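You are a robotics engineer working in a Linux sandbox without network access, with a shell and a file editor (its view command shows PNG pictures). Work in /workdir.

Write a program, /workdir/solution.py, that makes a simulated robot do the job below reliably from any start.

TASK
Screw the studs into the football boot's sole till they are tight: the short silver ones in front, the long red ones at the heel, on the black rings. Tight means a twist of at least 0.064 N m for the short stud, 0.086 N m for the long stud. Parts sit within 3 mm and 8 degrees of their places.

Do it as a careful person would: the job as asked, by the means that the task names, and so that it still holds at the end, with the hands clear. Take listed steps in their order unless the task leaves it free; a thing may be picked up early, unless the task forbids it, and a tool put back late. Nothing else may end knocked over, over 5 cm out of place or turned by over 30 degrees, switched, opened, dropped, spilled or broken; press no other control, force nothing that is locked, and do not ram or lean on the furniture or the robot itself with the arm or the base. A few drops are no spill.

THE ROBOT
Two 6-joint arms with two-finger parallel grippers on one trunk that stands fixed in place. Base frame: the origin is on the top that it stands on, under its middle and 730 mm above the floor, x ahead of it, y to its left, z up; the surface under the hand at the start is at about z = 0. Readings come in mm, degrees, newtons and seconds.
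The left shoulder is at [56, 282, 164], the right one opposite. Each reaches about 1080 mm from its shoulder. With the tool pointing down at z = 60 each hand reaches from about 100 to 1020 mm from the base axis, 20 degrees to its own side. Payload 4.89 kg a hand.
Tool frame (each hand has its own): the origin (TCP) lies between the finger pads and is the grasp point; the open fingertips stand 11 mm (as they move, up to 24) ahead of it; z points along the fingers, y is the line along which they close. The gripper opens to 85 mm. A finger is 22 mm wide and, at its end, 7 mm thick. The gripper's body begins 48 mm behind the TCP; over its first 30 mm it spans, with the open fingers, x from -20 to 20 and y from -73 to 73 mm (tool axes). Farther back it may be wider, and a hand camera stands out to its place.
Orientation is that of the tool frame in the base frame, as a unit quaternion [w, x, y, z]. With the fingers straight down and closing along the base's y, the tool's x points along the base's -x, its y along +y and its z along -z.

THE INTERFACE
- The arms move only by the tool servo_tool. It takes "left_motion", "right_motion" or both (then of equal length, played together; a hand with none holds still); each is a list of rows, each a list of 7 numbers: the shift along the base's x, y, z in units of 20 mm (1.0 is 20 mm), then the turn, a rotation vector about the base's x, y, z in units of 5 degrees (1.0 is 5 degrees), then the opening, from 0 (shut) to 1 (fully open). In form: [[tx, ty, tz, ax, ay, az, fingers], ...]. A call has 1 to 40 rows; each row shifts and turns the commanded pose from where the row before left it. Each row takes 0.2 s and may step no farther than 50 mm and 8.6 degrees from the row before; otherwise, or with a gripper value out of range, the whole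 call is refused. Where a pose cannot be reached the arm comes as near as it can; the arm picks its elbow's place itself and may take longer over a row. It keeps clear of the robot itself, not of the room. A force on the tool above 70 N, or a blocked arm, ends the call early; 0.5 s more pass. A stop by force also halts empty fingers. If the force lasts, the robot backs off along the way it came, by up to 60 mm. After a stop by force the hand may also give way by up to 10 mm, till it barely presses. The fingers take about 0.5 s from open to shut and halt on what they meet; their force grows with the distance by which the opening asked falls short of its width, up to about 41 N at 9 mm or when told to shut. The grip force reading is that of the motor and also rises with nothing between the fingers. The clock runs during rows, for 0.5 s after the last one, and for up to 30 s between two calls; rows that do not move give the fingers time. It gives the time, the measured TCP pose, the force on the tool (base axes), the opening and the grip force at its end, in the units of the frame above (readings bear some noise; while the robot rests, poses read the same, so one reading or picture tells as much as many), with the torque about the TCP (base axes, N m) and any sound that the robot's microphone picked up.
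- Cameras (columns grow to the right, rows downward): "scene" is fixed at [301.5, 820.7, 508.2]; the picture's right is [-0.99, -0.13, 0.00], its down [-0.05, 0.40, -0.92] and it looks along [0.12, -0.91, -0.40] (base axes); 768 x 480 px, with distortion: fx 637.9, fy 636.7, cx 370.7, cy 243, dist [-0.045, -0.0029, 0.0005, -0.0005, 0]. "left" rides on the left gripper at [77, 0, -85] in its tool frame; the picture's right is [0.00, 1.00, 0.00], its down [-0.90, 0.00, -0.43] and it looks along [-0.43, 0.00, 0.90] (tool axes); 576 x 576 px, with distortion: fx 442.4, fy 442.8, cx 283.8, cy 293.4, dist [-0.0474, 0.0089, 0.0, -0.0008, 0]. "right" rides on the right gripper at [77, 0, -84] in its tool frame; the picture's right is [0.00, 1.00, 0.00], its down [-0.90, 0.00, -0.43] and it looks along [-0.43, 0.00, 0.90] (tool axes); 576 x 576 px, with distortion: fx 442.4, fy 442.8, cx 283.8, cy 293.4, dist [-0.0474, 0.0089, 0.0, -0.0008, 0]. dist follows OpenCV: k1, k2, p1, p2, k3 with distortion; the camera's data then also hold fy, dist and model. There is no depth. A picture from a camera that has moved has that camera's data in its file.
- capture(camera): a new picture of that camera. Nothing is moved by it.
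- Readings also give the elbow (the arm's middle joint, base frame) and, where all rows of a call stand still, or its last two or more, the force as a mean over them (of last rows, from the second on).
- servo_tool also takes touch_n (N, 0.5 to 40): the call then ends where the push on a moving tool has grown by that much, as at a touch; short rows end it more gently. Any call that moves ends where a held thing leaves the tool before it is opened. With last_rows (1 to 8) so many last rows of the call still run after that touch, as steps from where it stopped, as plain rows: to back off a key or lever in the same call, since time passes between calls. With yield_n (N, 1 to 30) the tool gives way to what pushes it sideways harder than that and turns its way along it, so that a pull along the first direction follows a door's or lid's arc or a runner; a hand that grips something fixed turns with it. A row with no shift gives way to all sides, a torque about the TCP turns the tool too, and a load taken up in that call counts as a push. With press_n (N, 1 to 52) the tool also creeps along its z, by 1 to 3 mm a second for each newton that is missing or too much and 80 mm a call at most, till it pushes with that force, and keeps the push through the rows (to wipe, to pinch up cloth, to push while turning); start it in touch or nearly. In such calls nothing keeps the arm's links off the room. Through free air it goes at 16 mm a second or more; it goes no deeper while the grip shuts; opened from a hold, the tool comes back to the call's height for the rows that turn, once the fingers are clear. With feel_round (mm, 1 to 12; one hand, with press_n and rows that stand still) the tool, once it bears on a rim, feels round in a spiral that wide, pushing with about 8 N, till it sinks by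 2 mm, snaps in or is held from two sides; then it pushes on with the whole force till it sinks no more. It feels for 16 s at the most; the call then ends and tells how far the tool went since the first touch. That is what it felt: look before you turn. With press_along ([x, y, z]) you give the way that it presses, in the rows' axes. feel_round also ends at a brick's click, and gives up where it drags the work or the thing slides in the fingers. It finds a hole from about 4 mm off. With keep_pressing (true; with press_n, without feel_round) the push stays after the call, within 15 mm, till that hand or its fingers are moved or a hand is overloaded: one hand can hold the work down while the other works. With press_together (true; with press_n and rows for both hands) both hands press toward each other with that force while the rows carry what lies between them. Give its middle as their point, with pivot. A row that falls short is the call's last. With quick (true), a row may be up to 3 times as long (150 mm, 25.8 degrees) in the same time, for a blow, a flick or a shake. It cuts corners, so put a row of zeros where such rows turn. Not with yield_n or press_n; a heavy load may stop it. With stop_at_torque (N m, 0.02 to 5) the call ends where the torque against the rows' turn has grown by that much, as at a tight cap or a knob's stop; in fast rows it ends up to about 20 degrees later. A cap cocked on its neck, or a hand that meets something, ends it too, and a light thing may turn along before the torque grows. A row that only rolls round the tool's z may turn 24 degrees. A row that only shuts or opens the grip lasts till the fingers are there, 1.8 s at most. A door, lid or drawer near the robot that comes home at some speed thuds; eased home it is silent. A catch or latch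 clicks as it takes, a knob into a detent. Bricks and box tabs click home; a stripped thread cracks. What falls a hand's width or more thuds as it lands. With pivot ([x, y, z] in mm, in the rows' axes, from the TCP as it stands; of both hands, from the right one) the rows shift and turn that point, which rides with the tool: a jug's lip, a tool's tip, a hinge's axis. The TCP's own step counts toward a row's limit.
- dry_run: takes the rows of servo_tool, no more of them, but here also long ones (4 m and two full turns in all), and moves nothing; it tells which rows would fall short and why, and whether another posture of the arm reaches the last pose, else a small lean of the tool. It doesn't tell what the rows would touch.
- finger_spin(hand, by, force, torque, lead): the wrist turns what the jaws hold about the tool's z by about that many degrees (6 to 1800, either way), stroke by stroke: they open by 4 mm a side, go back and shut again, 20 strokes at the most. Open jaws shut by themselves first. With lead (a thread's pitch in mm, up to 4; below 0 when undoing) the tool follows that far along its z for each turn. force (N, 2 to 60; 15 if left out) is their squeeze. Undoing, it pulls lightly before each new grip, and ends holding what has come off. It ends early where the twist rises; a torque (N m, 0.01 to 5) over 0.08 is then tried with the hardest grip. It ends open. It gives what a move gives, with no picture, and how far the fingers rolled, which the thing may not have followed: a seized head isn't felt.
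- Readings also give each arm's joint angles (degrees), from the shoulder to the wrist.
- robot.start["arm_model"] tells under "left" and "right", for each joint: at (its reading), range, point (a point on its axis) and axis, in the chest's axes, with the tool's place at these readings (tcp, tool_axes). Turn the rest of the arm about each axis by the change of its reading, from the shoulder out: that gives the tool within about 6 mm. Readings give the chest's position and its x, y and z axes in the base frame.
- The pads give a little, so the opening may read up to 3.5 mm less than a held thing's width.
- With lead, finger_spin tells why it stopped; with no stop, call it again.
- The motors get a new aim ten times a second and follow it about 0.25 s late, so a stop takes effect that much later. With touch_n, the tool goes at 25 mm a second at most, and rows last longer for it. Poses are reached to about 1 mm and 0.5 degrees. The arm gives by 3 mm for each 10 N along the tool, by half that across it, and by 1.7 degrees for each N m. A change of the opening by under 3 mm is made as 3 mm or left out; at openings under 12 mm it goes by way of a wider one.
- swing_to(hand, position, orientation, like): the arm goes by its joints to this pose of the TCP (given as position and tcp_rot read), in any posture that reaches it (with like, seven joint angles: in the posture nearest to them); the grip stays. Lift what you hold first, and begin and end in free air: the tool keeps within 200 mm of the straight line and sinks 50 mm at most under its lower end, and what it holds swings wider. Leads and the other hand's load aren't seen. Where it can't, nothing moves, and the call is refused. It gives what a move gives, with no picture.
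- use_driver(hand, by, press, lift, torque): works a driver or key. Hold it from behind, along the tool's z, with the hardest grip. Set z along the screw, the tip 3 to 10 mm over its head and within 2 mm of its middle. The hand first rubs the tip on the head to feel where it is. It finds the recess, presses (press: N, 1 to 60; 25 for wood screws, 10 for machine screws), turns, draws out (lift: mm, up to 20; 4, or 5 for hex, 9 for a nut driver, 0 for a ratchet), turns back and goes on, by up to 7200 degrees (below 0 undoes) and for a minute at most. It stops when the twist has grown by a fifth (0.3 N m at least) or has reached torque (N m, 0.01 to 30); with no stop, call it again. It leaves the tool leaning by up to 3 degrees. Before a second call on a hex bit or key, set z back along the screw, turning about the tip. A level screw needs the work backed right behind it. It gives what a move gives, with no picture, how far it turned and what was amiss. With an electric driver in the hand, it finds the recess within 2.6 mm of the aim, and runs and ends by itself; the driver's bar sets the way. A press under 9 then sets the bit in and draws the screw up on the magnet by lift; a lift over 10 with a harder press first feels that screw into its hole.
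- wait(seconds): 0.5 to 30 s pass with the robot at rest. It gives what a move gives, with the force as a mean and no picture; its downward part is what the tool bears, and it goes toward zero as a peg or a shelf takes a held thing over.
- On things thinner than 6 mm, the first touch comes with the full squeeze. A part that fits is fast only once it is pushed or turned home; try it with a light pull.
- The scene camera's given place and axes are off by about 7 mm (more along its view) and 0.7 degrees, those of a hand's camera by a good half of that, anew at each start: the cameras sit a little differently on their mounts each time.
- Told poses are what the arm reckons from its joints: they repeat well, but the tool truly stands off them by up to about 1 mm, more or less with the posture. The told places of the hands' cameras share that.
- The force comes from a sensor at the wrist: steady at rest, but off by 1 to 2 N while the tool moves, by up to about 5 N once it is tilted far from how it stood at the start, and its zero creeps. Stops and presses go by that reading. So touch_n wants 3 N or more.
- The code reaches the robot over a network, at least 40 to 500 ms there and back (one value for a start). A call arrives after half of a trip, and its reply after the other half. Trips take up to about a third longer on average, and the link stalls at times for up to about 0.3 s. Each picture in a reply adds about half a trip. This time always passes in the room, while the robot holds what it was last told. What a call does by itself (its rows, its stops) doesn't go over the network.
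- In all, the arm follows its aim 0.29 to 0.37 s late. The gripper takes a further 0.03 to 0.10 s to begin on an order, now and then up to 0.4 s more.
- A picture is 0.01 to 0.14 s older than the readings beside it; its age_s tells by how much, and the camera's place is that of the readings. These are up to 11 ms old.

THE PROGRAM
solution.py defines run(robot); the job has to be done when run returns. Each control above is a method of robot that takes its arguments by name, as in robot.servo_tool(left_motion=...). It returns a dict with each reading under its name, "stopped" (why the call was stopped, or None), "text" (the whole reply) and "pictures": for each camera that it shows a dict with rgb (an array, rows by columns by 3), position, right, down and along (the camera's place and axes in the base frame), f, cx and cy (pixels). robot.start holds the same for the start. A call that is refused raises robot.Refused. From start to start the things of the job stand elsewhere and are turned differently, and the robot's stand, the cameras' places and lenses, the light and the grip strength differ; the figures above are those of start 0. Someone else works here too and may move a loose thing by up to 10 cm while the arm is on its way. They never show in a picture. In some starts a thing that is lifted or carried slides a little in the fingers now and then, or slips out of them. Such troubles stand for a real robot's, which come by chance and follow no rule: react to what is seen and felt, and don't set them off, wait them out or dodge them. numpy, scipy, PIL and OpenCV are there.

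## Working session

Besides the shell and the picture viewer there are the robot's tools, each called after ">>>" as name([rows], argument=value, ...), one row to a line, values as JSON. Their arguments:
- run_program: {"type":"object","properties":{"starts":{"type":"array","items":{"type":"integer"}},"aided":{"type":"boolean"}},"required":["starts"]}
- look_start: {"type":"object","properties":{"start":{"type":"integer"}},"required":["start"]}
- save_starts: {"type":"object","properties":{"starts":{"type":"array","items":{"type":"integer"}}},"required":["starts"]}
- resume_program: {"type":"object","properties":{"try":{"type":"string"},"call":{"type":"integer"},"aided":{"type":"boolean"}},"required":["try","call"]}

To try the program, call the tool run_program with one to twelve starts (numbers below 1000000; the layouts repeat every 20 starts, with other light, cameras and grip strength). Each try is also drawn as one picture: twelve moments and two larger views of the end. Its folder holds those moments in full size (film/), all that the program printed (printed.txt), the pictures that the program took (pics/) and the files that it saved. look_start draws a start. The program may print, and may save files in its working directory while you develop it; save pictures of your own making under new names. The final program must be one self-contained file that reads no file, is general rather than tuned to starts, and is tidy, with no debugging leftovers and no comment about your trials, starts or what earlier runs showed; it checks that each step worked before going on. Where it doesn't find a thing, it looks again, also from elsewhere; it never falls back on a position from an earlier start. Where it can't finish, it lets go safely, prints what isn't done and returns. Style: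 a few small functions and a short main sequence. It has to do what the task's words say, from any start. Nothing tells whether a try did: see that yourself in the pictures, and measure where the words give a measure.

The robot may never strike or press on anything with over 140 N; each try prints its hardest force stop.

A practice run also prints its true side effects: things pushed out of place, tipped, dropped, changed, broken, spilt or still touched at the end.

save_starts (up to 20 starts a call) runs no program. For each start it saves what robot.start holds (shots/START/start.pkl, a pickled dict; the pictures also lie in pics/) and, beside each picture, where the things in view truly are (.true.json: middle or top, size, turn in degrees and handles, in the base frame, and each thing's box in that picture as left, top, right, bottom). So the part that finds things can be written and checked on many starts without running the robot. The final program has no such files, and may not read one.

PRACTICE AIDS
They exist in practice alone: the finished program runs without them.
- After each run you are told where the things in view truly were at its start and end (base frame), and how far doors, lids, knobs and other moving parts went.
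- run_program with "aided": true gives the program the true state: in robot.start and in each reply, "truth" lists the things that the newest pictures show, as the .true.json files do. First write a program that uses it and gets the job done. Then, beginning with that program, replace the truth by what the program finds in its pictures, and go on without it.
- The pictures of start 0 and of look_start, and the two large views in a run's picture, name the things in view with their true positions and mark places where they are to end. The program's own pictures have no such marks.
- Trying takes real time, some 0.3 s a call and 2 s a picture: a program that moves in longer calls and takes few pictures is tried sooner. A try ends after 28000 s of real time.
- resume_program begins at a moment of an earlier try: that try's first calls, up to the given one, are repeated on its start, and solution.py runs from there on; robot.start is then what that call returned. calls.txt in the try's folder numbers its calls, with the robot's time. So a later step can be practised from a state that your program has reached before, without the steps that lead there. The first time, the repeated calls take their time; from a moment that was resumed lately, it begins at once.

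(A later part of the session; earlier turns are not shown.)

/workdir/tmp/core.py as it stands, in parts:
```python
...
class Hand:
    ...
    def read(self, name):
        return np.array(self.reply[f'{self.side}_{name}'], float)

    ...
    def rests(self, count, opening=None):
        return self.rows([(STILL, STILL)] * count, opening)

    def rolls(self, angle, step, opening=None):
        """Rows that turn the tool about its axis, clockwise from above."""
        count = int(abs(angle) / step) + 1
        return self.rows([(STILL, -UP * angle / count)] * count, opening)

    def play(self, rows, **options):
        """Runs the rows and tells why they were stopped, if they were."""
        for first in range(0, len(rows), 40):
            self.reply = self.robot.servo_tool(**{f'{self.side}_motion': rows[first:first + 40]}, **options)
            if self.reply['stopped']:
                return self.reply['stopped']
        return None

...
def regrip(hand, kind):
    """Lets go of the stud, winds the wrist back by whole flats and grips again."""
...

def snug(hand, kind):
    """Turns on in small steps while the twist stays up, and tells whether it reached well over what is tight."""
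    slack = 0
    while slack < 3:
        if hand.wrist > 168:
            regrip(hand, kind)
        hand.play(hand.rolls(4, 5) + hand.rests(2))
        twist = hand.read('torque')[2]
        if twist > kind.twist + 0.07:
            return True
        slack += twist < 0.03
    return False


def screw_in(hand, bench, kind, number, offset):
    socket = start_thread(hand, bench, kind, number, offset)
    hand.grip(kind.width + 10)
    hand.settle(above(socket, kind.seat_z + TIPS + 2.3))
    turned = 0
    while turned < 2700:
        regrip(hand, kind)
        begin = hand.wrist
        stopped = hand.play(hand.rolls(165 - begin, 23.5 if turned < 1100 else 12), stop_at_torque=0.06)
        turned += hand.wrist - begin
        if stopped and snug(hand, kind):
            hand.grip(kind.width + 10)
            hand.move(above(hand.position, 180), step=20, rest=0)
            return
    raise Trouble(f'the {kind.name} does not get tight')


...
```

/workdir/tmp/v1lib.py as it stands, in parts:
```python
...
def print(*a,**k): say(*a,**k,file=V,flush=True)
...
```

View /workdir/tmp/a1.png

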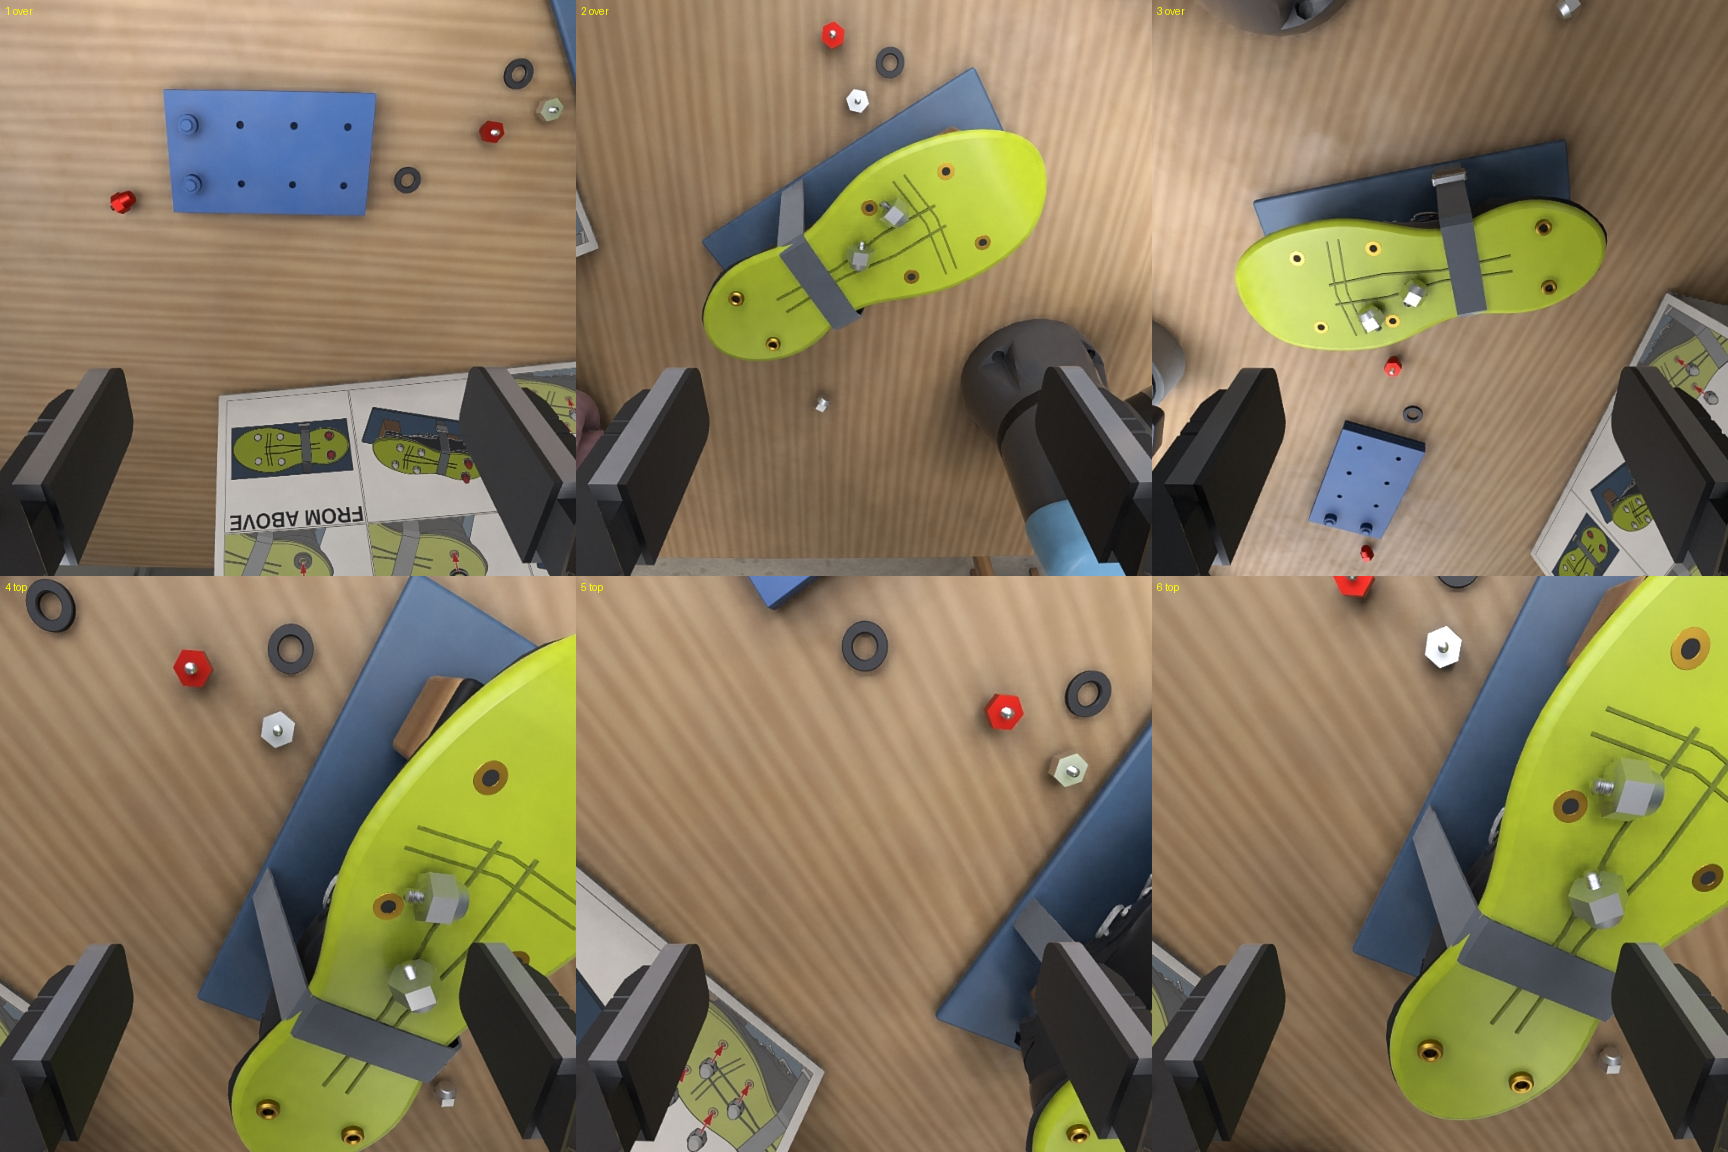

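View /workdir/tmp/a.png

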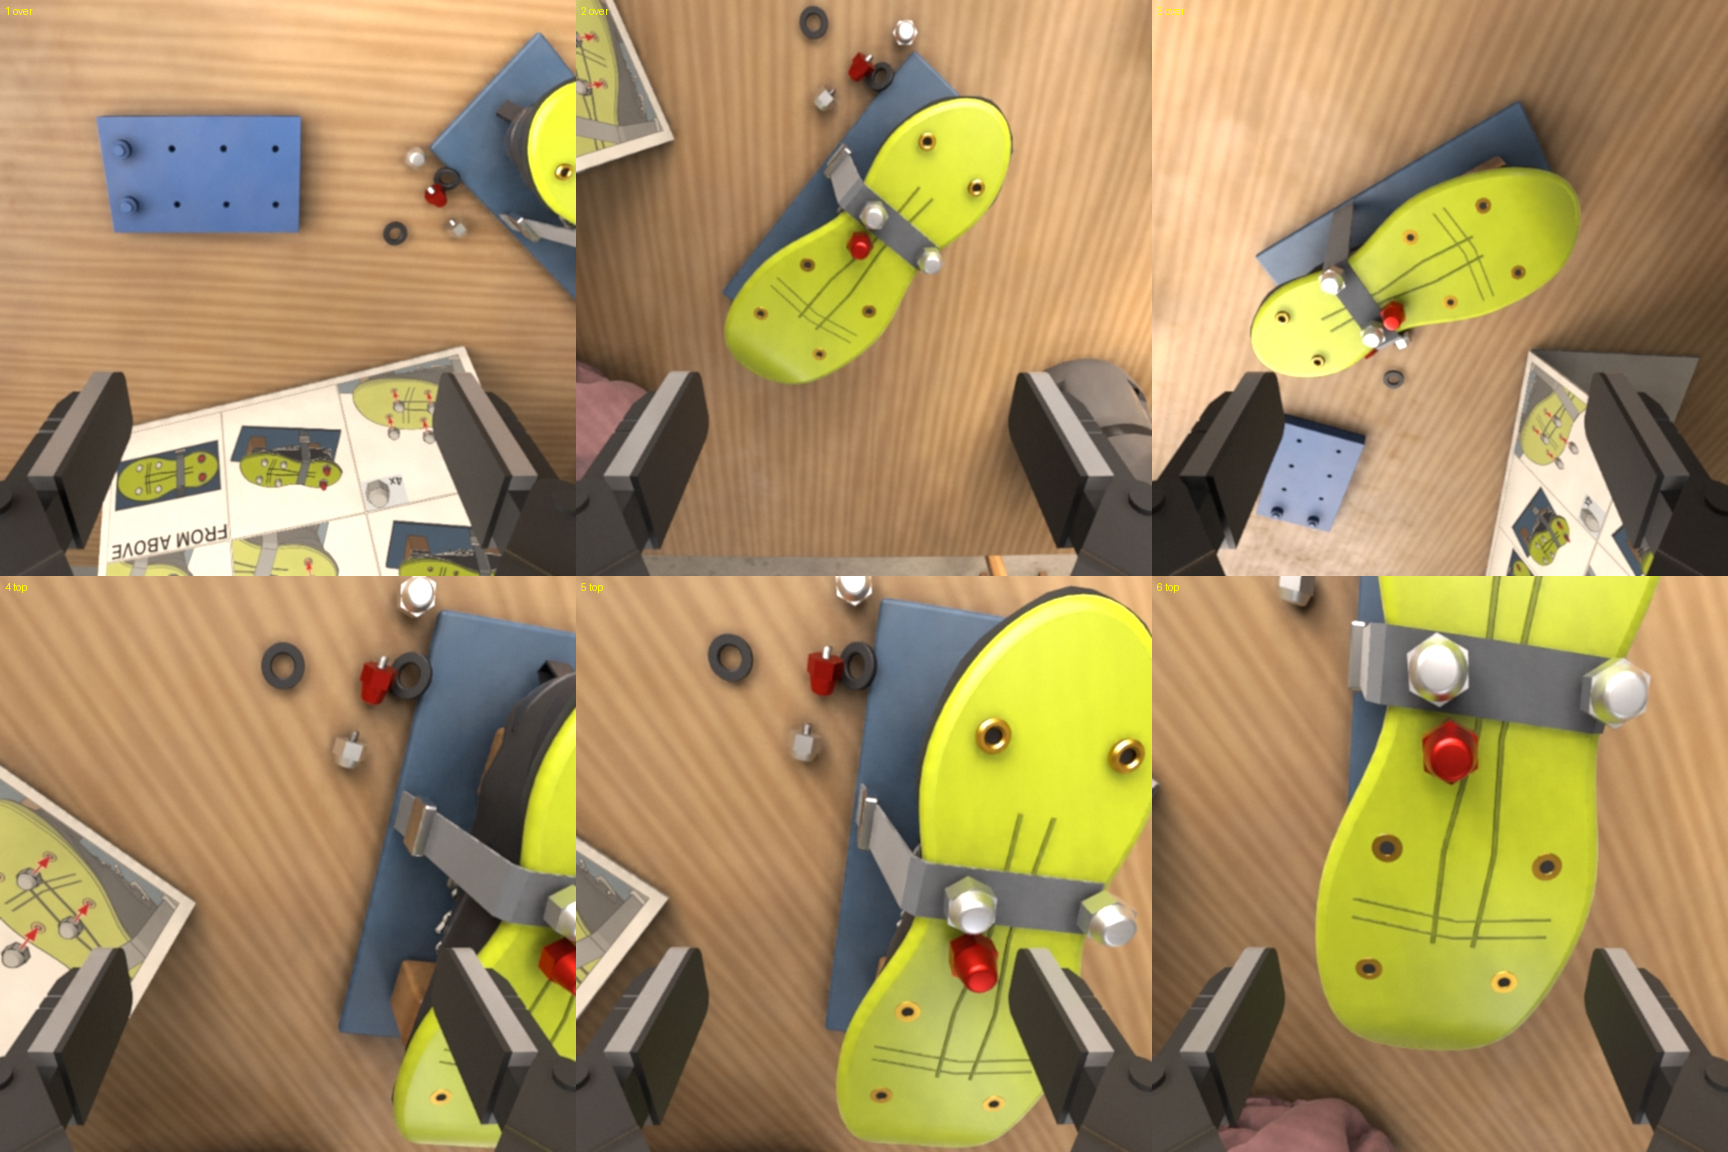

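```bash
cd /workdir; grep -B7 -A2 "left the tool" runs/013_start32/verbose.txt | cut -c1-200; sed -n '/^def run/,$p' tmp/probe2.py; cat runs/013_start3[12]/printed.txt | cut -c1-200 | head -30
```

```text
 r t 118.0 [320.4, -36.1, 75.1] [-0.   0.1 -0.2] F [-0.1, -0.5, 0.3] T [0.09, -0.03, 0.02] op 30.0 0.1 j6 39.1
 r t 119.0 [321.4, -35.9, 66.0] [-0.  -0.3  0.5] F [-0.2, -0.1, 0.2] T [0.01, -0.03, 0.0] op 30.0 0.0 j6 38.9
 r t 120.6 [321.3, -35.9, 42.3] [-0.  -0.3  0.5] F [-0.3, -0.1, 0.3] T [0.01, -0.04, 0.01] op 30.0 0.1 j6 38.9
 r t 122.0 [321.3, -35.9, 42.3] [-0.  -0.3  0.5] F [-0.3, 0.1, 0.4] T [-0.01, -0.06, 0.01] op 16.0 19.6 j6 38.9
 r t 123.1 [321.0, -36.2, 57.5] [-0.  -0.3  0.5] F [-0.5, -0.2, -0.4] T [0.06, -0.08, 0.01] op 16.0 20.0 j6 38.9
 r t 124.4 [321.2, -35.8, 190.3] [-0.  -0.3  0.5] F [0.0, 0.2, -0.7] T [-0.02, 0.0, 0.0] op 16.0 19.5 j6 38.9
 r t 125.6 [291.5, 77.8, 189.2] [-0.  -0.3  0.2] F [-0.6, -0.2, -0.2] T [0.06, -0.09, -0.01] op 0.0 15.5 j6 51.0
     ['heard: thud', 'stopped in row 4 (right hand): the held thing left the tool; the commanded pose is now the measured one']
 r t 127.4 [261.9, 195.0, 165.3] [-0.  -0.3  0.2] F [-0.8, 0.0, 0.1] T [0.01, -0.12, 0.0] op 0.0 15.3 j6 59.9
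 r t 128.3 [261.8, 194.8, 190.3] [-0.  -0.3  0.3] F [-0.2, 0.4, 0.4] T [-0.04, -0.02, -0.01] op 0.0 15.8 j6 59.9
def run(robot):
    L,A=Arm(robot,'left'),Arm(robot,'right')
    try:
        park(L)
        for t in robot.start['truth']:
            if t['name'] in('boot cradle','stud block','boot stud leaflet'): KNOWN[t['name']]=np.array(t['centre'],float)
        A.move([330,-125,300],DOWN,g=36/85,step=48)
        for name,z,w in(('spacer ring',42,22),('long stud',42,16),('short stud',42,16))*2:
            A.move([330,-125,250],DOWN,g=(w+14)/85,step=48)
            T=snap(A,'block')
            p=near(T,name,np.array([0,0,0]))
            if p is None: continue
            A.move([p[0],p[1],75],DOWN,step=48,hold=1)
            T=snap(A,'hover'); p=near(T,name,p)
            if p is None: continue
            yaw=[t['yaw'] for t in T if t['name']=='stud block'][0]
            yaw=(yaw+90+30)%60-30
            A.move([p[0],p[1],66],RZ(yaw)*DOWN)
            A.move([p[0],p[1],z],step=6,touch_n=4)
            A.move(g=0,hold=2); at=A.p
            print(name[:6],end='')
            snap(A,'held0')
            A.by([0,0,15],step=8); A.move([p[0],p[1],190],step=45)
            b=KNOWN['boot cradle']
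            A.move([b[0],b[1],190],step=45)
            A.move([b[0],b[1],165],hold=2)
            snap(A,'held1')
            A.move([b[0],b[1],190]); A.move([p[0],p[1],190],step=45); A.move(at+[0,0,25],step=45)
            snap(A,'held2')
            if A.last['right_opening']<10:
                print('!!LOST'); A.move([p[0],p[1],190]); continue
            print()
            A.move(at+[0,0,.5],step=5,touch_n=4)
            A.move(g=(w+14)/85,hold=2); A.by([0,0,40])
    finally:
        pickle.dump(LOG,open('log.pkl','wb'))
spacer  [ 0. -0. 16.] 0  [ 0.  0. 17.] 0  [-0. -0. 17.] 0
long s  [ 0. -1. 20.] 0  [-0. -0. 20.] 0  [-0. -0. 20.] 0
short   [-0. -1. 23.] 0  [ 0. -1. 23.] 0  [-0. -0. 23.] 0
spacer  [ 1. -0. 17.] 0  [ 1. -1. 11.] 0  [ 0.  0. 10.] 0
long s  [-0. -0. 19.] 0  [-0. -0. 20.] 0  [-1. -1. 20.] 0
short   [-0. -1. 22.] 0  [-0. -0. 22.] 0  [-1. -1. 21.] 0
spacer  [ 0. -0. 16.] 0  [ 1.  0. 16.] 0  [ 1. -0. 14.] 0
long s  [-0. -0. 20.] 0  [-0.  0. 23.] 0  [ 1.  0. 24.] 0
short   [ 1.  0. 22.] 0  [ 1.  0. 25.] 0  [ 1.  0. 25.] 0
spacer  [-0. -0. 16.] 0  [-1. -0. 16.] 0  [-0.  0. 16.] 0
long s  [-0. -0. 21.] 0  [-1.  0. 20.] 0  [-0. -0. 21.] 0
short   [ 0. -0. 22.] 0!!LOST
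```

```bash
cd /workdir; ls runs/016_start63/film; python - <<'EOF'
import pickle, numpy as np, glob
from scipy.spatial.transform import Rotation as Rot
for s in (40,41,47,48,50,53):
    try: L = pickle.load(open(f'/workdir/runs/015_start{s}/log.pkl','rb'))
    except Exception as e: print(s, e); continue
    seen = {}; boot=None
    for l in L[1:]:
        for t in l['truth']:
            if t['name']=='boot cradle': boot=t
            if t['name'] in ('short stud','long stud','spacer ring'): seen[tuple(np.round(np.array(t['centre'])/4))]=t
    R = Rot.from_euler('z', -boot['yaw'], degrees=True)
    out=[]
    for t in seen.values():
        p = R.apply(np.array(t['centre'])-[*boot['centre'][:2],0])
        d = np.linalg.norm(np.maximum(abs(p[:2])-[140,60],0))
        out.append(f"{t['name'][:2]} d{d:.0f} z{p[2]:.0f}" + (f" ({p[0]:.0f},{p[1]:.0f})" if d<25 else ''))
    print(s, '; '.join(out))
EOF
```

```text
00_0s.png
01_27s.png
02_67s.png
03_89s.png
04_119s.png
05_183s.png
06_229s.png
07_330s.png
08_414s.png
09_519s.png
10_724s.png
11_781s.png
40 sp d61 z2; sp d81 z2; sh d0 z121 (-10,-16); sh d41 z8; sh d61 z8; sh d95 z8; lo d14 z8 (69,74); lo d0 z120 (43,5)Traceback (most recent call last):
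  File "<stdin>", line 11, in <module>
TypeError: 'NoneType' object is not subscriptable
```

View /workdir/runs/016_start63/film.png

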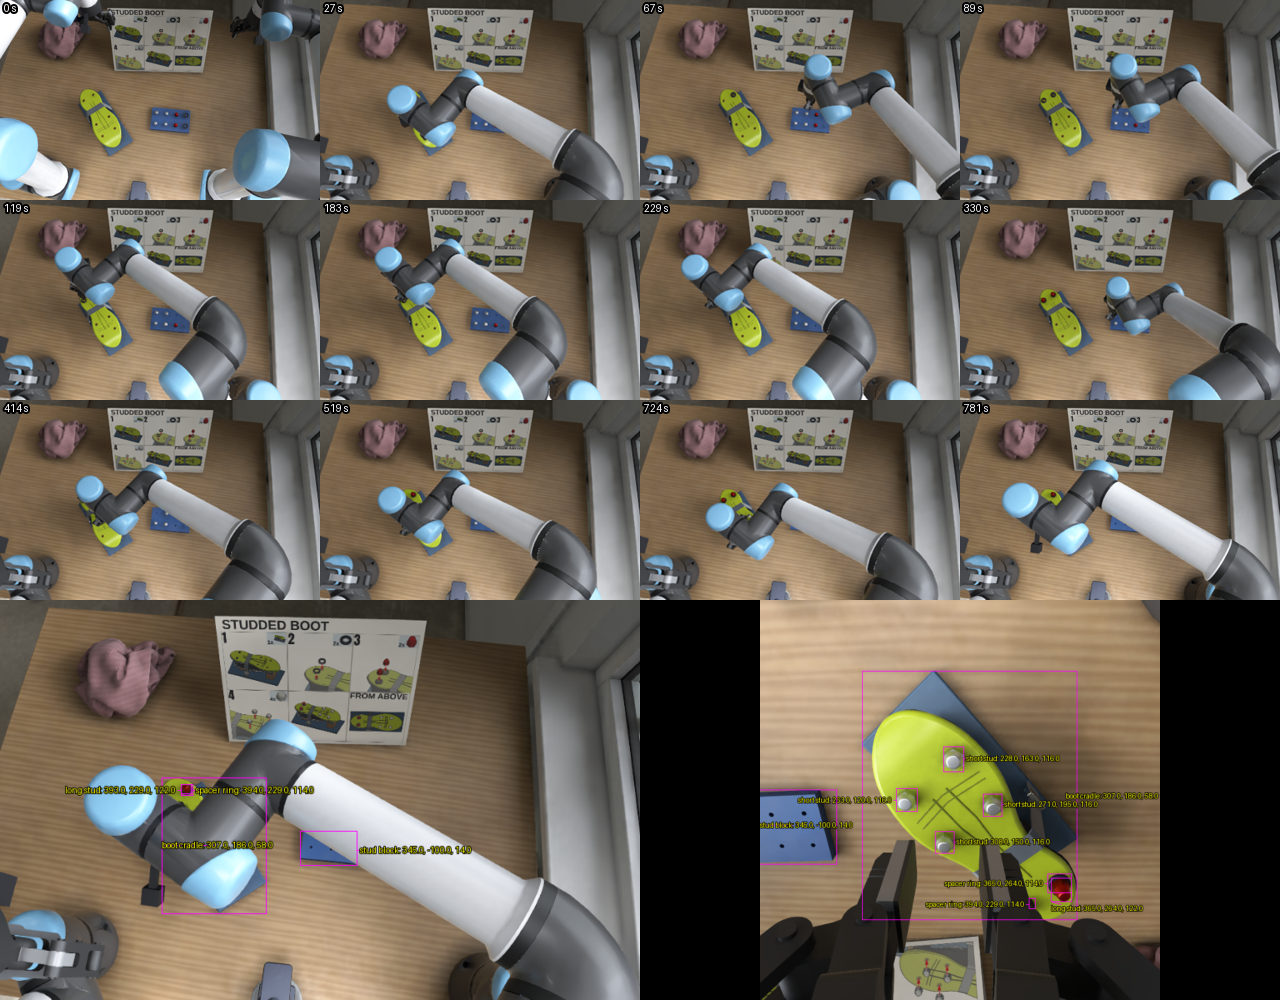

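```bash
cd /workdir; python - <<'EOF'
import pickle, numpy as np, glob
from scipy.spatial.transform import Rotation as Rot
for s in (40,47,48,50,53):
    L = pickle.load(open(f'/workdir/runs/015_start{s}/log.pkl','rb'))
    seen = {}; boot=None
    for l in L[1:]:
        for t in l['truth']:
            if t['name']=='boot cradle': boot=t
            if t['name'] in ('short stud','long stud','spacer ring'): seen[tuple(np.round(np.array(t['centre'])/4))]=t
    R = Rot.from_euler('z', -boot['yaw'], degrees=True)
    out=[]
    for t in seen.values():
        p = R.apply(np.array(t['centre'])-[*boot['centre'][:2],0])
        d = np.linalg.norm(np.maximum(abs(p[:2])-[140,60],0))
        out.append(f"{t['name'][:2]} d{d:.0f} z{p[2]:.0f}" + (f" ({p[0]:.0f},{p[1]:.0f})" if d<25 else ''))
    print(s, '; '.join(out))
EOF
python - <<'EOF'
s = open('/workdir/tmp/core.py').read()
old = s[s.index("def snug(hand, kind):"):s.index("def screw_in(")]
new = '''def snug(hand, kind):
    """Turns on in small steps and tells whether the twist rose well over what is tight."""
    if hand.wrist > 130:
        regrip(hand, kind)
    for _ in range(9):
        hand.play(hand.rolls(4, 5) + hand.rests(2))
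        if hand.read('torque')[2] > kind.twist + 0.07:
            return True
    return False


'''
s = s.replace(old, new)
open('/workdir/tmp/core.py','w').write(s)
EOF
cat tmp/core.py tmp/debug.py > solution.py
```

```text
40 sp d61 z2; sp d81 z2; sh d0 z121 (-10,-16); sh d41 z8; sh d61 z8; sh d95 z8; lo d14 z8 (69,74); lo d0 z120 (43,5)
47 sp d37 z2; sp d151 z2; sh d26 z10; sh d0 z120 (1,7); sh d98 z8; sh d0 z120 (34,20); lo d381 z8; lo d75 z12
48 sp d73 z2; sp d7 z9 (-107,-67); sh d0 z122 (-38,-19); sh d0 z122 (-38,32); sh d14 z10 (-143,-73); sh d31 z8; lo d23 z8 (-104,-83); lo d0 z124 (-16,-12)
50 sp d0 z14 (29,51); sp d31 z2; sh d164 z8; sh d70 z8; sh d138 z8; sh d255 z8; lo d169 z8; lo d164 z8
53 sp d115 z18; sp d283 z2; sh d0 z120 (-41,-13); sh d124 z8; sh d0 z122 (-42,11); sh d63 z9; lo d55 z8; lo d168 z24
```

>>> run_program(starts=[80,81,82,83,84,85,86,87,88,89,90,91], aided=true)

```text
start 80: the program ran to its end; ended at 825 s after 302 calls; force stops 0; side effects: none; picture: runs/018_start80/film.png
truly, at the start (base frame, mm): boot cradle middle [310.0, 177.0, 58.0], turned -142.0 degrees; spacer ring middle [321.0, -166.0, 26.0], turned -90.0 degrees; spacer ring middle [369.0, -166.0, 26.0], turned -90.0 degrees; short stud middle [321.0, -36.0, 20.0], turned -90.0 degrees; short stud middle [369.0, -36.0, 20.0], turned -90.0 degrees; short stud middle [321.0, -80.0, 20.0], turned -90.0 degrees; short stud middle [369.0, -80.0, 20.0], turned -90.0 degrees; long stud middle [321.0, -124.0, 22.0], turned -90.0 degrees; long stud middle [369.0, -124.0, 22.0], turned -90.0 degrees; boot stud leaflet middle [668.0, 29.0, 133.0], turned -99.0 degrees; stud block middle [345.0, -100.0, 14.0], turned -90.0 degrees; pink t-shirt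 middle [699.0, 463.0, 46.0], its own corners (two of the hem, then the upper outer ends) [[797.0, 421.0, 2.0], [765.0, 439.0, 2.0], [796.0, 503.0, 31.0], [794.0, 489.0, 4.0]], the middle of its top edge [640.0, 485.0, 79.0], 12% lying open
truly, at the end (base frame, mm): boot cradle middle [310.0, 176.0, 58.0], turned -142.0 degrees; spacer ring middle [397.0, 217.0, 114.0], turned -105.0 degrees; spacer ring middle [370.0, 252.0, 114.0], turned -91.0 degrees; short stud middle [264.0, 111.0, 116.0], turned -134.0 degrees; short stud middle [310.0, 140.0, 116.0], turned -94.0 degrees; short stud middle [274.0, 186.0, 116.0], turned -141.0 degrees; short stud middle [230.0, 155.0, 116.0], turned -162.0 degrees; long stud middle [398.0, 216.0, 122.0], turned -93.0 degrees; long stud middle [370.0, 252.0, 122.0], turned -90.0 degrees; stud block middle [345.0, -100.0, 14.0], turned -90.0 degrees

start 81: the program ran to its end; ended at 888 s after 315 calls; force stops 0; side effects: none; picture: runs/018_start81/film.png
truly, at the start (base frame, mm): boot cradle middle [294.0, 213.0, 58.0], turned -33.0 degrees; spacer ring middle [280.0, -165.0, 26.0], turned -86.0 degrees; spacer ring middle [328.0, -162.0, 26.0], turned -86.0 degrees; short stud middle [271.0, -36.0, 20.0], turned -86.0 degrees; short stud middle [319.0, -32.0, 20.0], turned -86.0 degrees; short stud middle [274.0, -80.0, 20.0], turned -86.0 degrees; short stud middle [322.0, -76.0, 20.0], turned -86.0 degrees; long stud middle [277.0, -124.0, 22.0], turned -86.0 degrees; long stud middle [325.0, -120.0, 22.0], turned -86.0 degrees; boot stud leaflet middle [596.0, 71.0, 133.0], turned -93.0 degrees; pink t-shirt middle [649.0, 463.0, 46.0], its own corners (two of the hem, then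 the upper outer ends) [[747.0, 421.0, 2.0], [715.0, 440.0, 2.0], [746.0, 503.0, 31.0], [744.0, 489.0, 4.0]], the middle of its top edge [590.0, 485.0, 79.0], 12% lying open; stud block middle [299.0, -98.0, 14.0], turned -86.0 degrees
truly, at the end (base frame, mm): boot cradle middle [293.0, 212.0, 58.0], turned -33.0 degrees; spacer ring middle [227.0, 282.0, 114.0], turned -76.0 degrees; spacer ring middle [202.0, 244.0, 114.0], turned -85.0 degrees; short stud middle [339.0, 144.0, 116.0], turned -96.0 degrees; short stud middle [328.0, 224.0, 116.0], turned -86.0 degrees; short stud middle [370.0, 190.0, 116.0], turned -89.0 degrees; short stud middle [296.0, 176.0, 116.0], turned -86.0 degrees; long stud middle [227.0, 282.0, 122.0], turned -88.0 degrees; long stud middle [202.0, 245.0, 122.0], turned -90.0 degrees; boot stud leaflet middle [596.0, 71.0, 133.0], turned -93.0 degrees; stud block middle [299.0, -98.0, 14.0], turned -86.0 degrees

start 82: the program ran to its end; ended at 851 s after 292 calls; force stops 0; side effects: none; picture: runs/018_start82/film.png
truly, at the start (base frame, mm): boot cradle middle [380.0, 192.0, 58.0], turned 92.0 degrees; spacer ring middle [321.0, -216.0, 26.0], turned -90.0 degrees; spacer ring middle [369.0, -216.0, 26.0], turned -90.0 degrees; short stud middle [321.0, -86.0, 20.0], turned -90.0 degrees; short stud middle [369.0, -86.0, 20.0], turned -90.0 degrees; short stud middle [321.0, -130.0, 20.0], turned -90.0 degrees; short stud middle [369.0, -130.0, 20.0], turned -90.0 degrees; long stud middle [321.0, -174.0, 22.0], turned -90.0 degrees; long stud middle [369.0, -174.0, 22.0], turned -90.0 degrees; boot stud leaflet middle [629.0, -19.0, 133.0], turned -72.0 degrees; stud block middle [345.0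, -150.0, 14.0], turned -90.0 degrees; pink t-shirt middle [699.0, 413.0, 46.0], its own corners (two of the hem, then the upper outer ends) [[797.0, 371.0, 2.0], [765.0, 389.0, 2.0], [796.0, 453.0, 31.0], [794.0, 439.0, 4.0]], the middle of its top edge [640.0, 435.0, 79.0], 12% lying open
truly, at the end (base frame, mm): boot cradle middle [380.0, 191.0, 58.0], turned 91.0 degrees; spacer ring middle [405.0, 97.0, 114.0], turned -91.0 degrees; short stud middle [354.0, 266.0, 116.0], turned -90.0 degrees; short stud middle [350.0, 212.0, 116.0], turned -90.0 degrees; short stud middle [408.0, 214.0, 116.0], turned -90.0 degrees; short stud middle [410.0, 268.0, 116.0], turned -90.0 degrees; long stud middle [405.0, 98.0, 122.0], turned -92.0 degrees; pink t-shirt middle [699.0, 413.0, 46.0], its own corners (two of the hem, then the upper outer ends) [[797.0, 371.0, 2.0], [765.0, 389.0, 2.0], [796.0, 453.0, 31.0], [794.0, 439.0, 4.0]], the middle of its top edge [640.0, 435.0, 79.0], 12% lying open; boot stud leaflet middle [629.0, -19.0, 133.0], turned -72.0 degrees

start 83: the program ran to its end; ended at 760 s after 292 calls; force stops 0; side effects: none; picture: runs/018_start83/film.png
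truly, at the start (base frame, mm): boot cradle middle [307.0, 187.0, 58.0], turned -140.0 degrees; spacer ring middle [321.0, -166.0, 26.0], turned -90.0 degrees; spacer ring middle [369.0, -166.0, 26.0], turned -90.0 degrees; short stud middle [321.0, -36.0, 20.0], turned -90.0 degrees; short stud middle [369.0, -36.0, 20.0], turned -90.0 degrees; short stud middle [321.0, -80.0, 20.0], turned -90.0 degrees; short stud middle [369.0, -80.0, 20.0], turned -90.0 degrees; long stud middle [321.0, -124.0, 22.0], turned -90.0 degrees; long stud middle [369.0, -124.0, 22.0], turned -90.0 degrees; boot stud leaflet middle [673.0, -18.0, 133.0], turned -86.0 degrees; pink t-shirt middle [699.0, 463.0, 46.0], its own corners (two of the hem, then the upper outer ends) [[797.0, 421.0, 2.0], [765.0, 439.0, 2.0], [796.0, 503.0, 31.0], [794.0, 489.0, 4.0]], the middle of its top edge [640.0, 485.0, 79.0], 12% lying open; stud block middle [345.0, -100.0, 14.0], turned -90.0 degrees
truly, at the end (base frame, mm): boot cradle middle [306.0, 187.0, 58.0], turned -140.0 degrees; spacer ring middle [393.0, 229.0, 114.0], turned -90.0 degrees; spacer ring middle [364.0, 264.0, 114.0], turned -91.0 degrees; short stud middle [271.0, 195.0, 116.0], turned -90.0 degrees; short stud middle [308.0, 150.0, 116.0], turned -90.0 degrees; short stud middle [263.0, 120.0, 116.0], turned -90.0 degrees; short stud middle [227.0, 163.0, 116.0], turned -90.0 degrees; long stud middle [393.0, 229.0, 122.0], turned -90.0 degrees; long stud middle [365.0, 264.0, 122.0], turned -91.0 degrees; stud block middle [345.0, -100.0, 14.0], turned -90.0 degrees

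start 84: the program ran to its end; ended at 762 s after 281 calls; force stops 0; side effects: none; picture: runs/018_start84/film.png
truly, at the start (base frame, mm): boot cradle middle [307.0, 191.0, 58.0], turned -144.0 degrees; spacer ring middle [330.0, -165.0, 26.0], turned -90.0 degrees; spacer ring middle [378.0, -165.0, 26.0], turned -90.0 degrees; short stud middle [330.0, -35.0, 20.0], turned -90.0 degrees; short stud middle [378.0, -35.0, 20.0], turned -90.0 degrees; short stud middle [330.0, -79.0, 20.0], turned -90.0 degrees; short stud middle [378.0, -79.0, 20.0], turned -90.0 degrees; long stud middle [330.0, -123.0, 22.0], turned -90.0 degrees; long stud middle [378.0, -123.0, 22.0], turned -90.0 degrees; boot stud leaflet middle [615.0, 33.0, 133.0], turned -100.0 degrees; pink t-shirt middle [699.0, 463.0, 46.0], its own corners (two of the hem, then the upper outer ends) [[797.0, 421.0, 2.0], [765.0, 439.0, 2.0], [796.0, 503.0, 31.0], [794.0, 489.0, 4.0]], the middle of its top edge [640.0, 485.0, 79.0], 12% lying open; stud block middle [354.0, -99.0, 14.0], turned -90.0 degrees
truly, at the end (base frame, mm): boot cradle middle [306.0, 190.0, 58.0], turned -145.0 degrees; spacer ring middle [396.0, 226.0, 114.0], turned -91.0 degrees; spacer ring middle [371.0, 263.0, 114.0], turned -92.0 degrees; short stud middle [272.0, 201.0, 116.0], turned -90.0 degrees; short stud middle [305.0, 154.0, 116.0], turned -90.0 degrees; short stud middle [226.0, 173.0, 116.0], turned -90.0 degrees; short stud middle [258.0, 127.0, 116.0], turned -90.0 degrees; long stud middle [370.0, 263.0, 122.0], turned -96.0 degrees; long stud middle [396.0, 226.0, 122.0], turned -92.0 degrees; stud block middle [354.0, -99.0, 14.0], turned -90.0 degrees

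start 85: the program ran to its end; ended at 789 s after 287 calls; force stops 0; side effects: none; picture: runs/018_start85/film.png
truly, at the start (base frame, mm): boot cradle middle [238.0, 80.0, 58.0], turned -158.0 degrees; spacer ring middle [271.0, -216.0, 26.0], turned -90.0 degrees; spacer ring middle [319.0, -216.0, 26.0], turned -90.0 degrees; short stud middle [319.0, -86.0, 20.0], turned -90.0 degrees; short stud middle [271.0, -130.0, 20.0], turned -90.0 degrees; short stud middle [319.0, -130.0, 20.0], turned -90.0 degrees; long stud middle [271.0, -174.0, 22.0], turned -90.0 degrees; long stud middle [319.0, -174.0, 22.0], turned -90.0 degrees; boot stud leaflet middle [629.0, -57.0, 133.0], turned -94.0 degrees
truly, at the end (base frame, mm): boot cradle middle [238.0, 79.0, 58.0], turned -158.0 degrees; spacer ring middle [333.0, 93.0, 114.0], turned -91.0 degrees; spacer ring middle [317.0, 135.0, 114.0], turned -91.0 degrees; short stud middle [206.0, 98.0, 116.0], turned -90.0 degrees; short stud middle [228.0, 44.0, 116.0], turned -90.0 degrees; short stud middle [176.0, 29.0, 116.0], turned -90.0 degrees; short stud middle [155.0, 81.0, 116.0], turned -90.0 degrees; long stud middle [333.0, 93.0, 122.0], turned -94.0 degrees; long stud middle [317.0, 134.0, 122.0], turned -92.0 degrees; stud block middle [295.0, -150.0, 14.0], turned -90.0 degrees

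start 86: the program ran to its end; ended at 812 s after 280 calls; force stops 0; side effects: none; picture: runs/018_start86/film.png
truly, at the start (base frame, mm): boot cradle middle [320.0, 173.0, 58.0], turned -15.0 degrees; spacer ring middle [319.0, -216.0, 26.0], turned -90.0 degrees; short stud middle [271.0, -86.0, 20.0], turned -90.0 degrees; short stud middle [319.0, -86.0, 20.0], turned -90.0 degrees; short stud middle [271.0, -130.0, 20.0], turned -90.0 degrees; short stud middle [319.0, -130.0, 20.0], turned -90.0 degrees; long stud middle [271.0, -174.0, 22.0], turned -90.0 degrees; long stud middle [319.0, -174.0, 22.0], turned -90.0 degrees; boot stud leaflet middle [598.0, -30.0, 133.0], turned -90.0 degrees
truly, at the end (base frame, mm): boot cradle middle [319.0, 172.0, 58.0], turned -15.0 degrees; spacer ring middle [234.0, 218.0, 114.0], turned -76.0 degrees; spacer ring middle [223.0, 175.0, 114.0], turned -77.0 degrees; short stud middle [399.0, 175.0, 116.0], turned -91.0 degrees; short stud middle [348.0, 194.0, 116.0], turned -91.0 degrees; short stud middle [333.0, 138.0, 116.0], turned -90.0 degrees; short stud middle [384.0, 121.0, 116.0], turned -90.0 degrees; long stud middle [234.0, 218.0, 122.0], turned -91.0 degrees; long stud middle [223.0, 174.0, 122.0], turned -88.0 degrees; boot stud leaflet middle [598.0, -30.0, 133.0], turned -90.0 degrees; stud block middle [295.0, -150.0, 14.0], turned -90.0 degrees

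start 87: the program ran to its end; ended at 884 s after 279 calls; force stops 0; side effects: none; picture: runs/018_start87/film.png
truly, at the start (base frame, mm): boot cradle middle [242.0, 233.0, 58.0], turned -149.0 degrees; spacer ring middle [259.0, -162.0, 26.0], turned -91.0 degrees; spacer ring middle [307.0, -163.0, 26.0], turned -91.0 degrees; short stud middle [261.0, -32.0, 20.0], turned -91.0 degrees; short stud middle [309.0, -33.0, 20.0], turned -91.0 degrees; short stud middle [260.0, -76.0, 20.0], turned -91.0 degrees; short stud middle [308.0, -77.0, 20.0], turned -91.0 degrees; long stud middle [260.0, -120.0, 22.0], turned -91.0 degrees; long stud middle [308.0, -121.0, 22.0], turned -91.0 degrees; pink t-shirt middle [649.0, 463.0, 46.0], its own corners (two of the hem, then the upper outer ends) [[747.0, 421.0, 2.0], [715.0, 440.0, 2.0], [746.0, 503.0, 31.0], [744.0, 489.0, 4.0]], the middle of its top edge [590.0, 485.0, 79.0], 12% lying open; boot stud leaflet middle [615.0, 63.0, 133.0], turned -83.0 degrees
truly, at the end (base frame, mm): boot cradle middle [243.0, 232.0, 58.0], turned -149.0 degrees; spacer ring middle [312.0, 299.0, 114.0], turned -92.0 degrees; short stud middle [189.0, 173.0, 116.0], turned -108.0 degrees; short stud middle [238.0, 196.0, 116.0], turned -159.0 degrees; short stud middle [161.0, 221.0, 116.0], turned -91.0 degrees; short stud middle [209.0, 246.0, 116.0], turned -91.0 degrees; long stud middle [312.0, 299.0, 122.0], turned -91.0 degrees; stud block middle [284.0, -96.0, 14.0], turned -91.0 degrees

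start 88: the program ran to its end; ended at 872 s after 326 calls; force stops 0; side effects: none; picture: runs/018_start88/film.png
truly, at the start (base frame, mm): boot cradle middle [314.0, 192.0, 58.0], turned 50.0 degrees; spacer ring middle [271.0, -216.0, 26.0], turned -90.0 degrees; spacer ring middle [319.0, -216.0, 26.0], turned -90.0 degrees; short stud middle [271.0, -86.0, 20.0], turned -90.0 degrees; short stud middle [319.0, -86.0, 20.0], turned -90.0 degrees; short stud middle [271.0, -130.0, 20.0], turned -90.0 degrees; short stud middle [319.0, -130.0, 20.0], turned -90.0 degrees; long stud middle [271.0, -174.0, 22.0], turned -90.0 degrees; long stud middle [319.0, -174.0, 22.0], turned -90.0 degrees; boot stud leaflet middle [627.0, -57.0, 133.0], turned -73.0 degrees; pink t-shirt middle [649.0, 414.0, 46.0], its own corners (two of the hem, then the upper outer ends) [[747.0, 371.0, 2.0], [715.0, 390.0, 2.0], [745.0, 453.0, 31.0], [744.0, 440.0, 4.0]], the middle of its top edge [590.0, 435.0, 79.0], 12% lying open; stud block middle [295.0, -150.0, 14.0], turned -90.0 degrees
truly, at the end (base frame, mm): boot cradle middle [314.0, 192.0, 58.0], turned 50.0 degrees; spacer ring middle [270.0, 106.0, 114.0], turned -90.0 degrees; spacer ring middle [236.0, 136.0, 114.0], turned -73.0 degrees; short stud middle [345.0, 266.0, 116.0], turned -90.0 degrees; short stud middle [306.0, 228.0, 116.0], turned -90.0 degrees; short stud middle [351.0, 190.0, 116.0], turned -90.0 degrees; short stud middle [388.0, 229.0, 116.0], turned -90.0 degrees; long stud middle [236.0, 135.0, 122.0], turned -88.0 degrees; long stud middle [270.0, 106.0, 122.0], turned -95.0 degrees; pink t-shirt middle [649.0, 414.0, 46.0], its own corners (two of the hem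, then the upper outer ends) [[747.0, 371.0, 2.0], [715.0, 390.0, 2.0], [745.0, 453.0, 31.0], [744.0, 440.0, 4.0]], the middle of its top edge [590.0, 435.0, 79.0], 12% lying open; boot stud leaflet middle [627.0, -57.0, 133.0], turned -73.0 degrees

start 89: the program ran to its end; ended at 809 s after 293 calls; force stops 0; side effects: none; picture: runs/018_start89/film.png
truly, at the start (base frame, mm): boot cradle middle [273.0, 216.0, 58.0], turned -61.0 degrees; spacer ring middle [271.0, -216.0, 26.0], turned -90.0 degrees; spacer ring middle [319.0, -216.0, 26.0], turned -90.0 degrees; short stud middle [271.0, -86.0, 20.0], turned -90.0 degrees; short stud middle [319.0, -86.0, 20.0], turned -90.0 degrees; short stud middle [271.0, -130.0, 20.0], turned -90.0 degrees; short stud middle [319.0, -130.0, 20.0], turned -90.0 degrees; long stud middle [271.0, -174.0, 22.0], turned -90.0 degrees; long stud middle [319.0, -174.0, 22.0], turned -90.0 degrees; boot stud leaflet middle [604.0, 1.0, 133.0], turned -92.0 degrees; pink t-shirt middle [649.0, 413.0, 46.0], its own corners (two of the hem, then the upper outer ends) [[747.0, 371.0, 2.0], [715.0, 390.0, 2.0], [746.0, 453.0, 31.0], [744.0, 439.0, 4.0]], the middle of its top edge [590.0, 435.0, 79.0], 12% lying open
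truly, at the end (base frame, mm): boot cradle middle [273.0, 215.0, 58.0], turned -61.0 degrees; spacer ring middle [247.0, 308.0, 114.0], turned -91.0 degrees; spacer ring middle [208.0, 286.0, 114.0], turned -91.0 degrees; short stud middle [330.0, 160.0, 116.0], turned -90.0 degrees; short stud middle [258.0, 182.0, 116.0], turned 165.0 degrees; short stud middle [309.0, 210.0, 116.0], turned -148.0 degrees; short stud middle [281.0, 133.0, 116.0], turned 176.0 degrees; long stud middle [247.0, 308.0, 122.0], turned -90.0 degrees; long stud middle [208.0, 286.0, 122.0], turned -97.0 degrees; stud block middle [295.0, -150.0, 14.0], turned -90.0 degrees; boot stud leaflet middle [604.0, 1.0, 133.0], turned -92.0 degrees

start 90: the program ran to its end; ended at 777 s after 277 calls; force stops 0; side effects: none; picture: runs/018_start90/film.png
truly, at the start (base frame, mm): boot cradle middle [293.0, 200.0, 58.0], turned -173.0 degrees; spacer ring middle [271.0, -216.0, 26.0], turned -90.0 degrees; spacer ring middle [319.0, -216.0, 26.0], turned -90.0 degrees; short stud middle [271.0, -86.0, 20.0], turned -90.0 degrees; short stud middle [319.0, -86.0, 20.0], turned -90.0 degrees; short stud middle [271.0, -130.0, 20.0], turned -90.0 degrees; short stud middle [319.0, -130.0, 20.0], turned -90.0 degrees; long stud middle [271.0, -174.0, 22.0], turned -90.0 degrees; long stud middle [319.0, -174.0, 22.0], turned -90.0 degrees; boot stud leaflet middle [655.0, 28.0, 133.0], turned -102.0 degrees; pink t-shirt middle [649.0, 413.0, 46.0], its own corners (two of the hem, then the upper outer ends) [[747.0, 371.0, 2.0], [715.0, 390.0, 2.0], [746.0, 453.0, 31.0], [744.0, 439.0, 4.0]], the middle of its top edge [590.0, 435.0, 79.0], 12% lying open
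truly, at the end (base frame, mm): boot cradle middle [292.0, 199.0, 58.0], turned -173.0 degrees; spacer ring middle [388.0, 187.0, 114.0], turned -91.0 degrees; spacer ring middle [383.0, 233.0, 114.0], turned -91.0 degrees; short stud middle [267.0, 225.0, 116.0], turned -104.0 degrees; short stud middle [274.0, 168.0, 116.0], turned -125.0 degrees; short stud middle [220.0, 166.0, 116.0], turned -137.0 degrees; short stud middle [213.0, 222.0, 116.0], turned -148.0 degrees; long stud middle [383.0, 232.0, 122.0], turned -91.0 degrees; long stud middle [388.0, 188.0, 122.0], turned -91.0 degrees

start 91: the program ran to its end; ended at 798 s after 285 calls; force stops 0; side effects: none; picture: runs/018_start91/film.png
truly, at the start (base frame, mm): boot cradle middle [213.0, 211.0, 58.0], turned -126.0 degrees; spacer ring middle [221.0, -166.0, 26.0], turned -90.0 degrees; spacer ring middle [269.0, -166.0, 26.0], turned -90.0 degrees; short stud middle [221.0, -36.0, 20.0], turned -90.0 degrees; short stud middle [269.0, -36.0, 20.0], turned -90.0 degrees; short stud middle [221.0, -80.0, 20.0], turned -90.0 degrees; short stud middle [269.0, -80.0, 20.0], turned -90.0 degrees; long stud middle [221.0, -124.0, 22.0], turned -90.0 degrees; long stud middle [269.0, -124.0, 22.0], turned -90.0 degrees; boot stud leaflet middle [604.0, 56.0, 133.0], turned -85.0 degrees; pink t-shirt middle [599.0, 464.0, 46.0], its own corners (two of the hem, then the upper outer ends) [[697.0, 421.0, 2.0], [665.0, 440.0, 2.0], [696.0, 503.0, 31.0], [694.0, 489.0, 4.0]], the middle of its top edge [540.0, 485.0, 79.0], 12% lying open
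truly, at the end (base frame, mm): boot cradle middle [213.0, 211.0, 58.0], turned -126.0 degrees; spacer ring middle [287.0, 273.0, 114.0], turned -91.0 degrees; spacer ring middle [250.0, 300.0, 114.0], turned -92.0 degrees; short stud middle [142.0, 168.0, 116.0], turned -90.0 degrees; short stud middle [223.0, 176.0, 116.0], turned -90.0 degrees; short stud middle [188.0, 135.0, 116.0], turned -96.0 degrees; short stud middle [177.0, 210.0, 116.0], turned -90.0 degrees; long stud middle [287.0, 273.0, 122.0], turned -91.0 degrees; long stud middle [250.0, 300.0, 122.0], turned -93.0 degrees; stud block middle [245.0, -100.0, 14.0], turned -90.0 degrees
```

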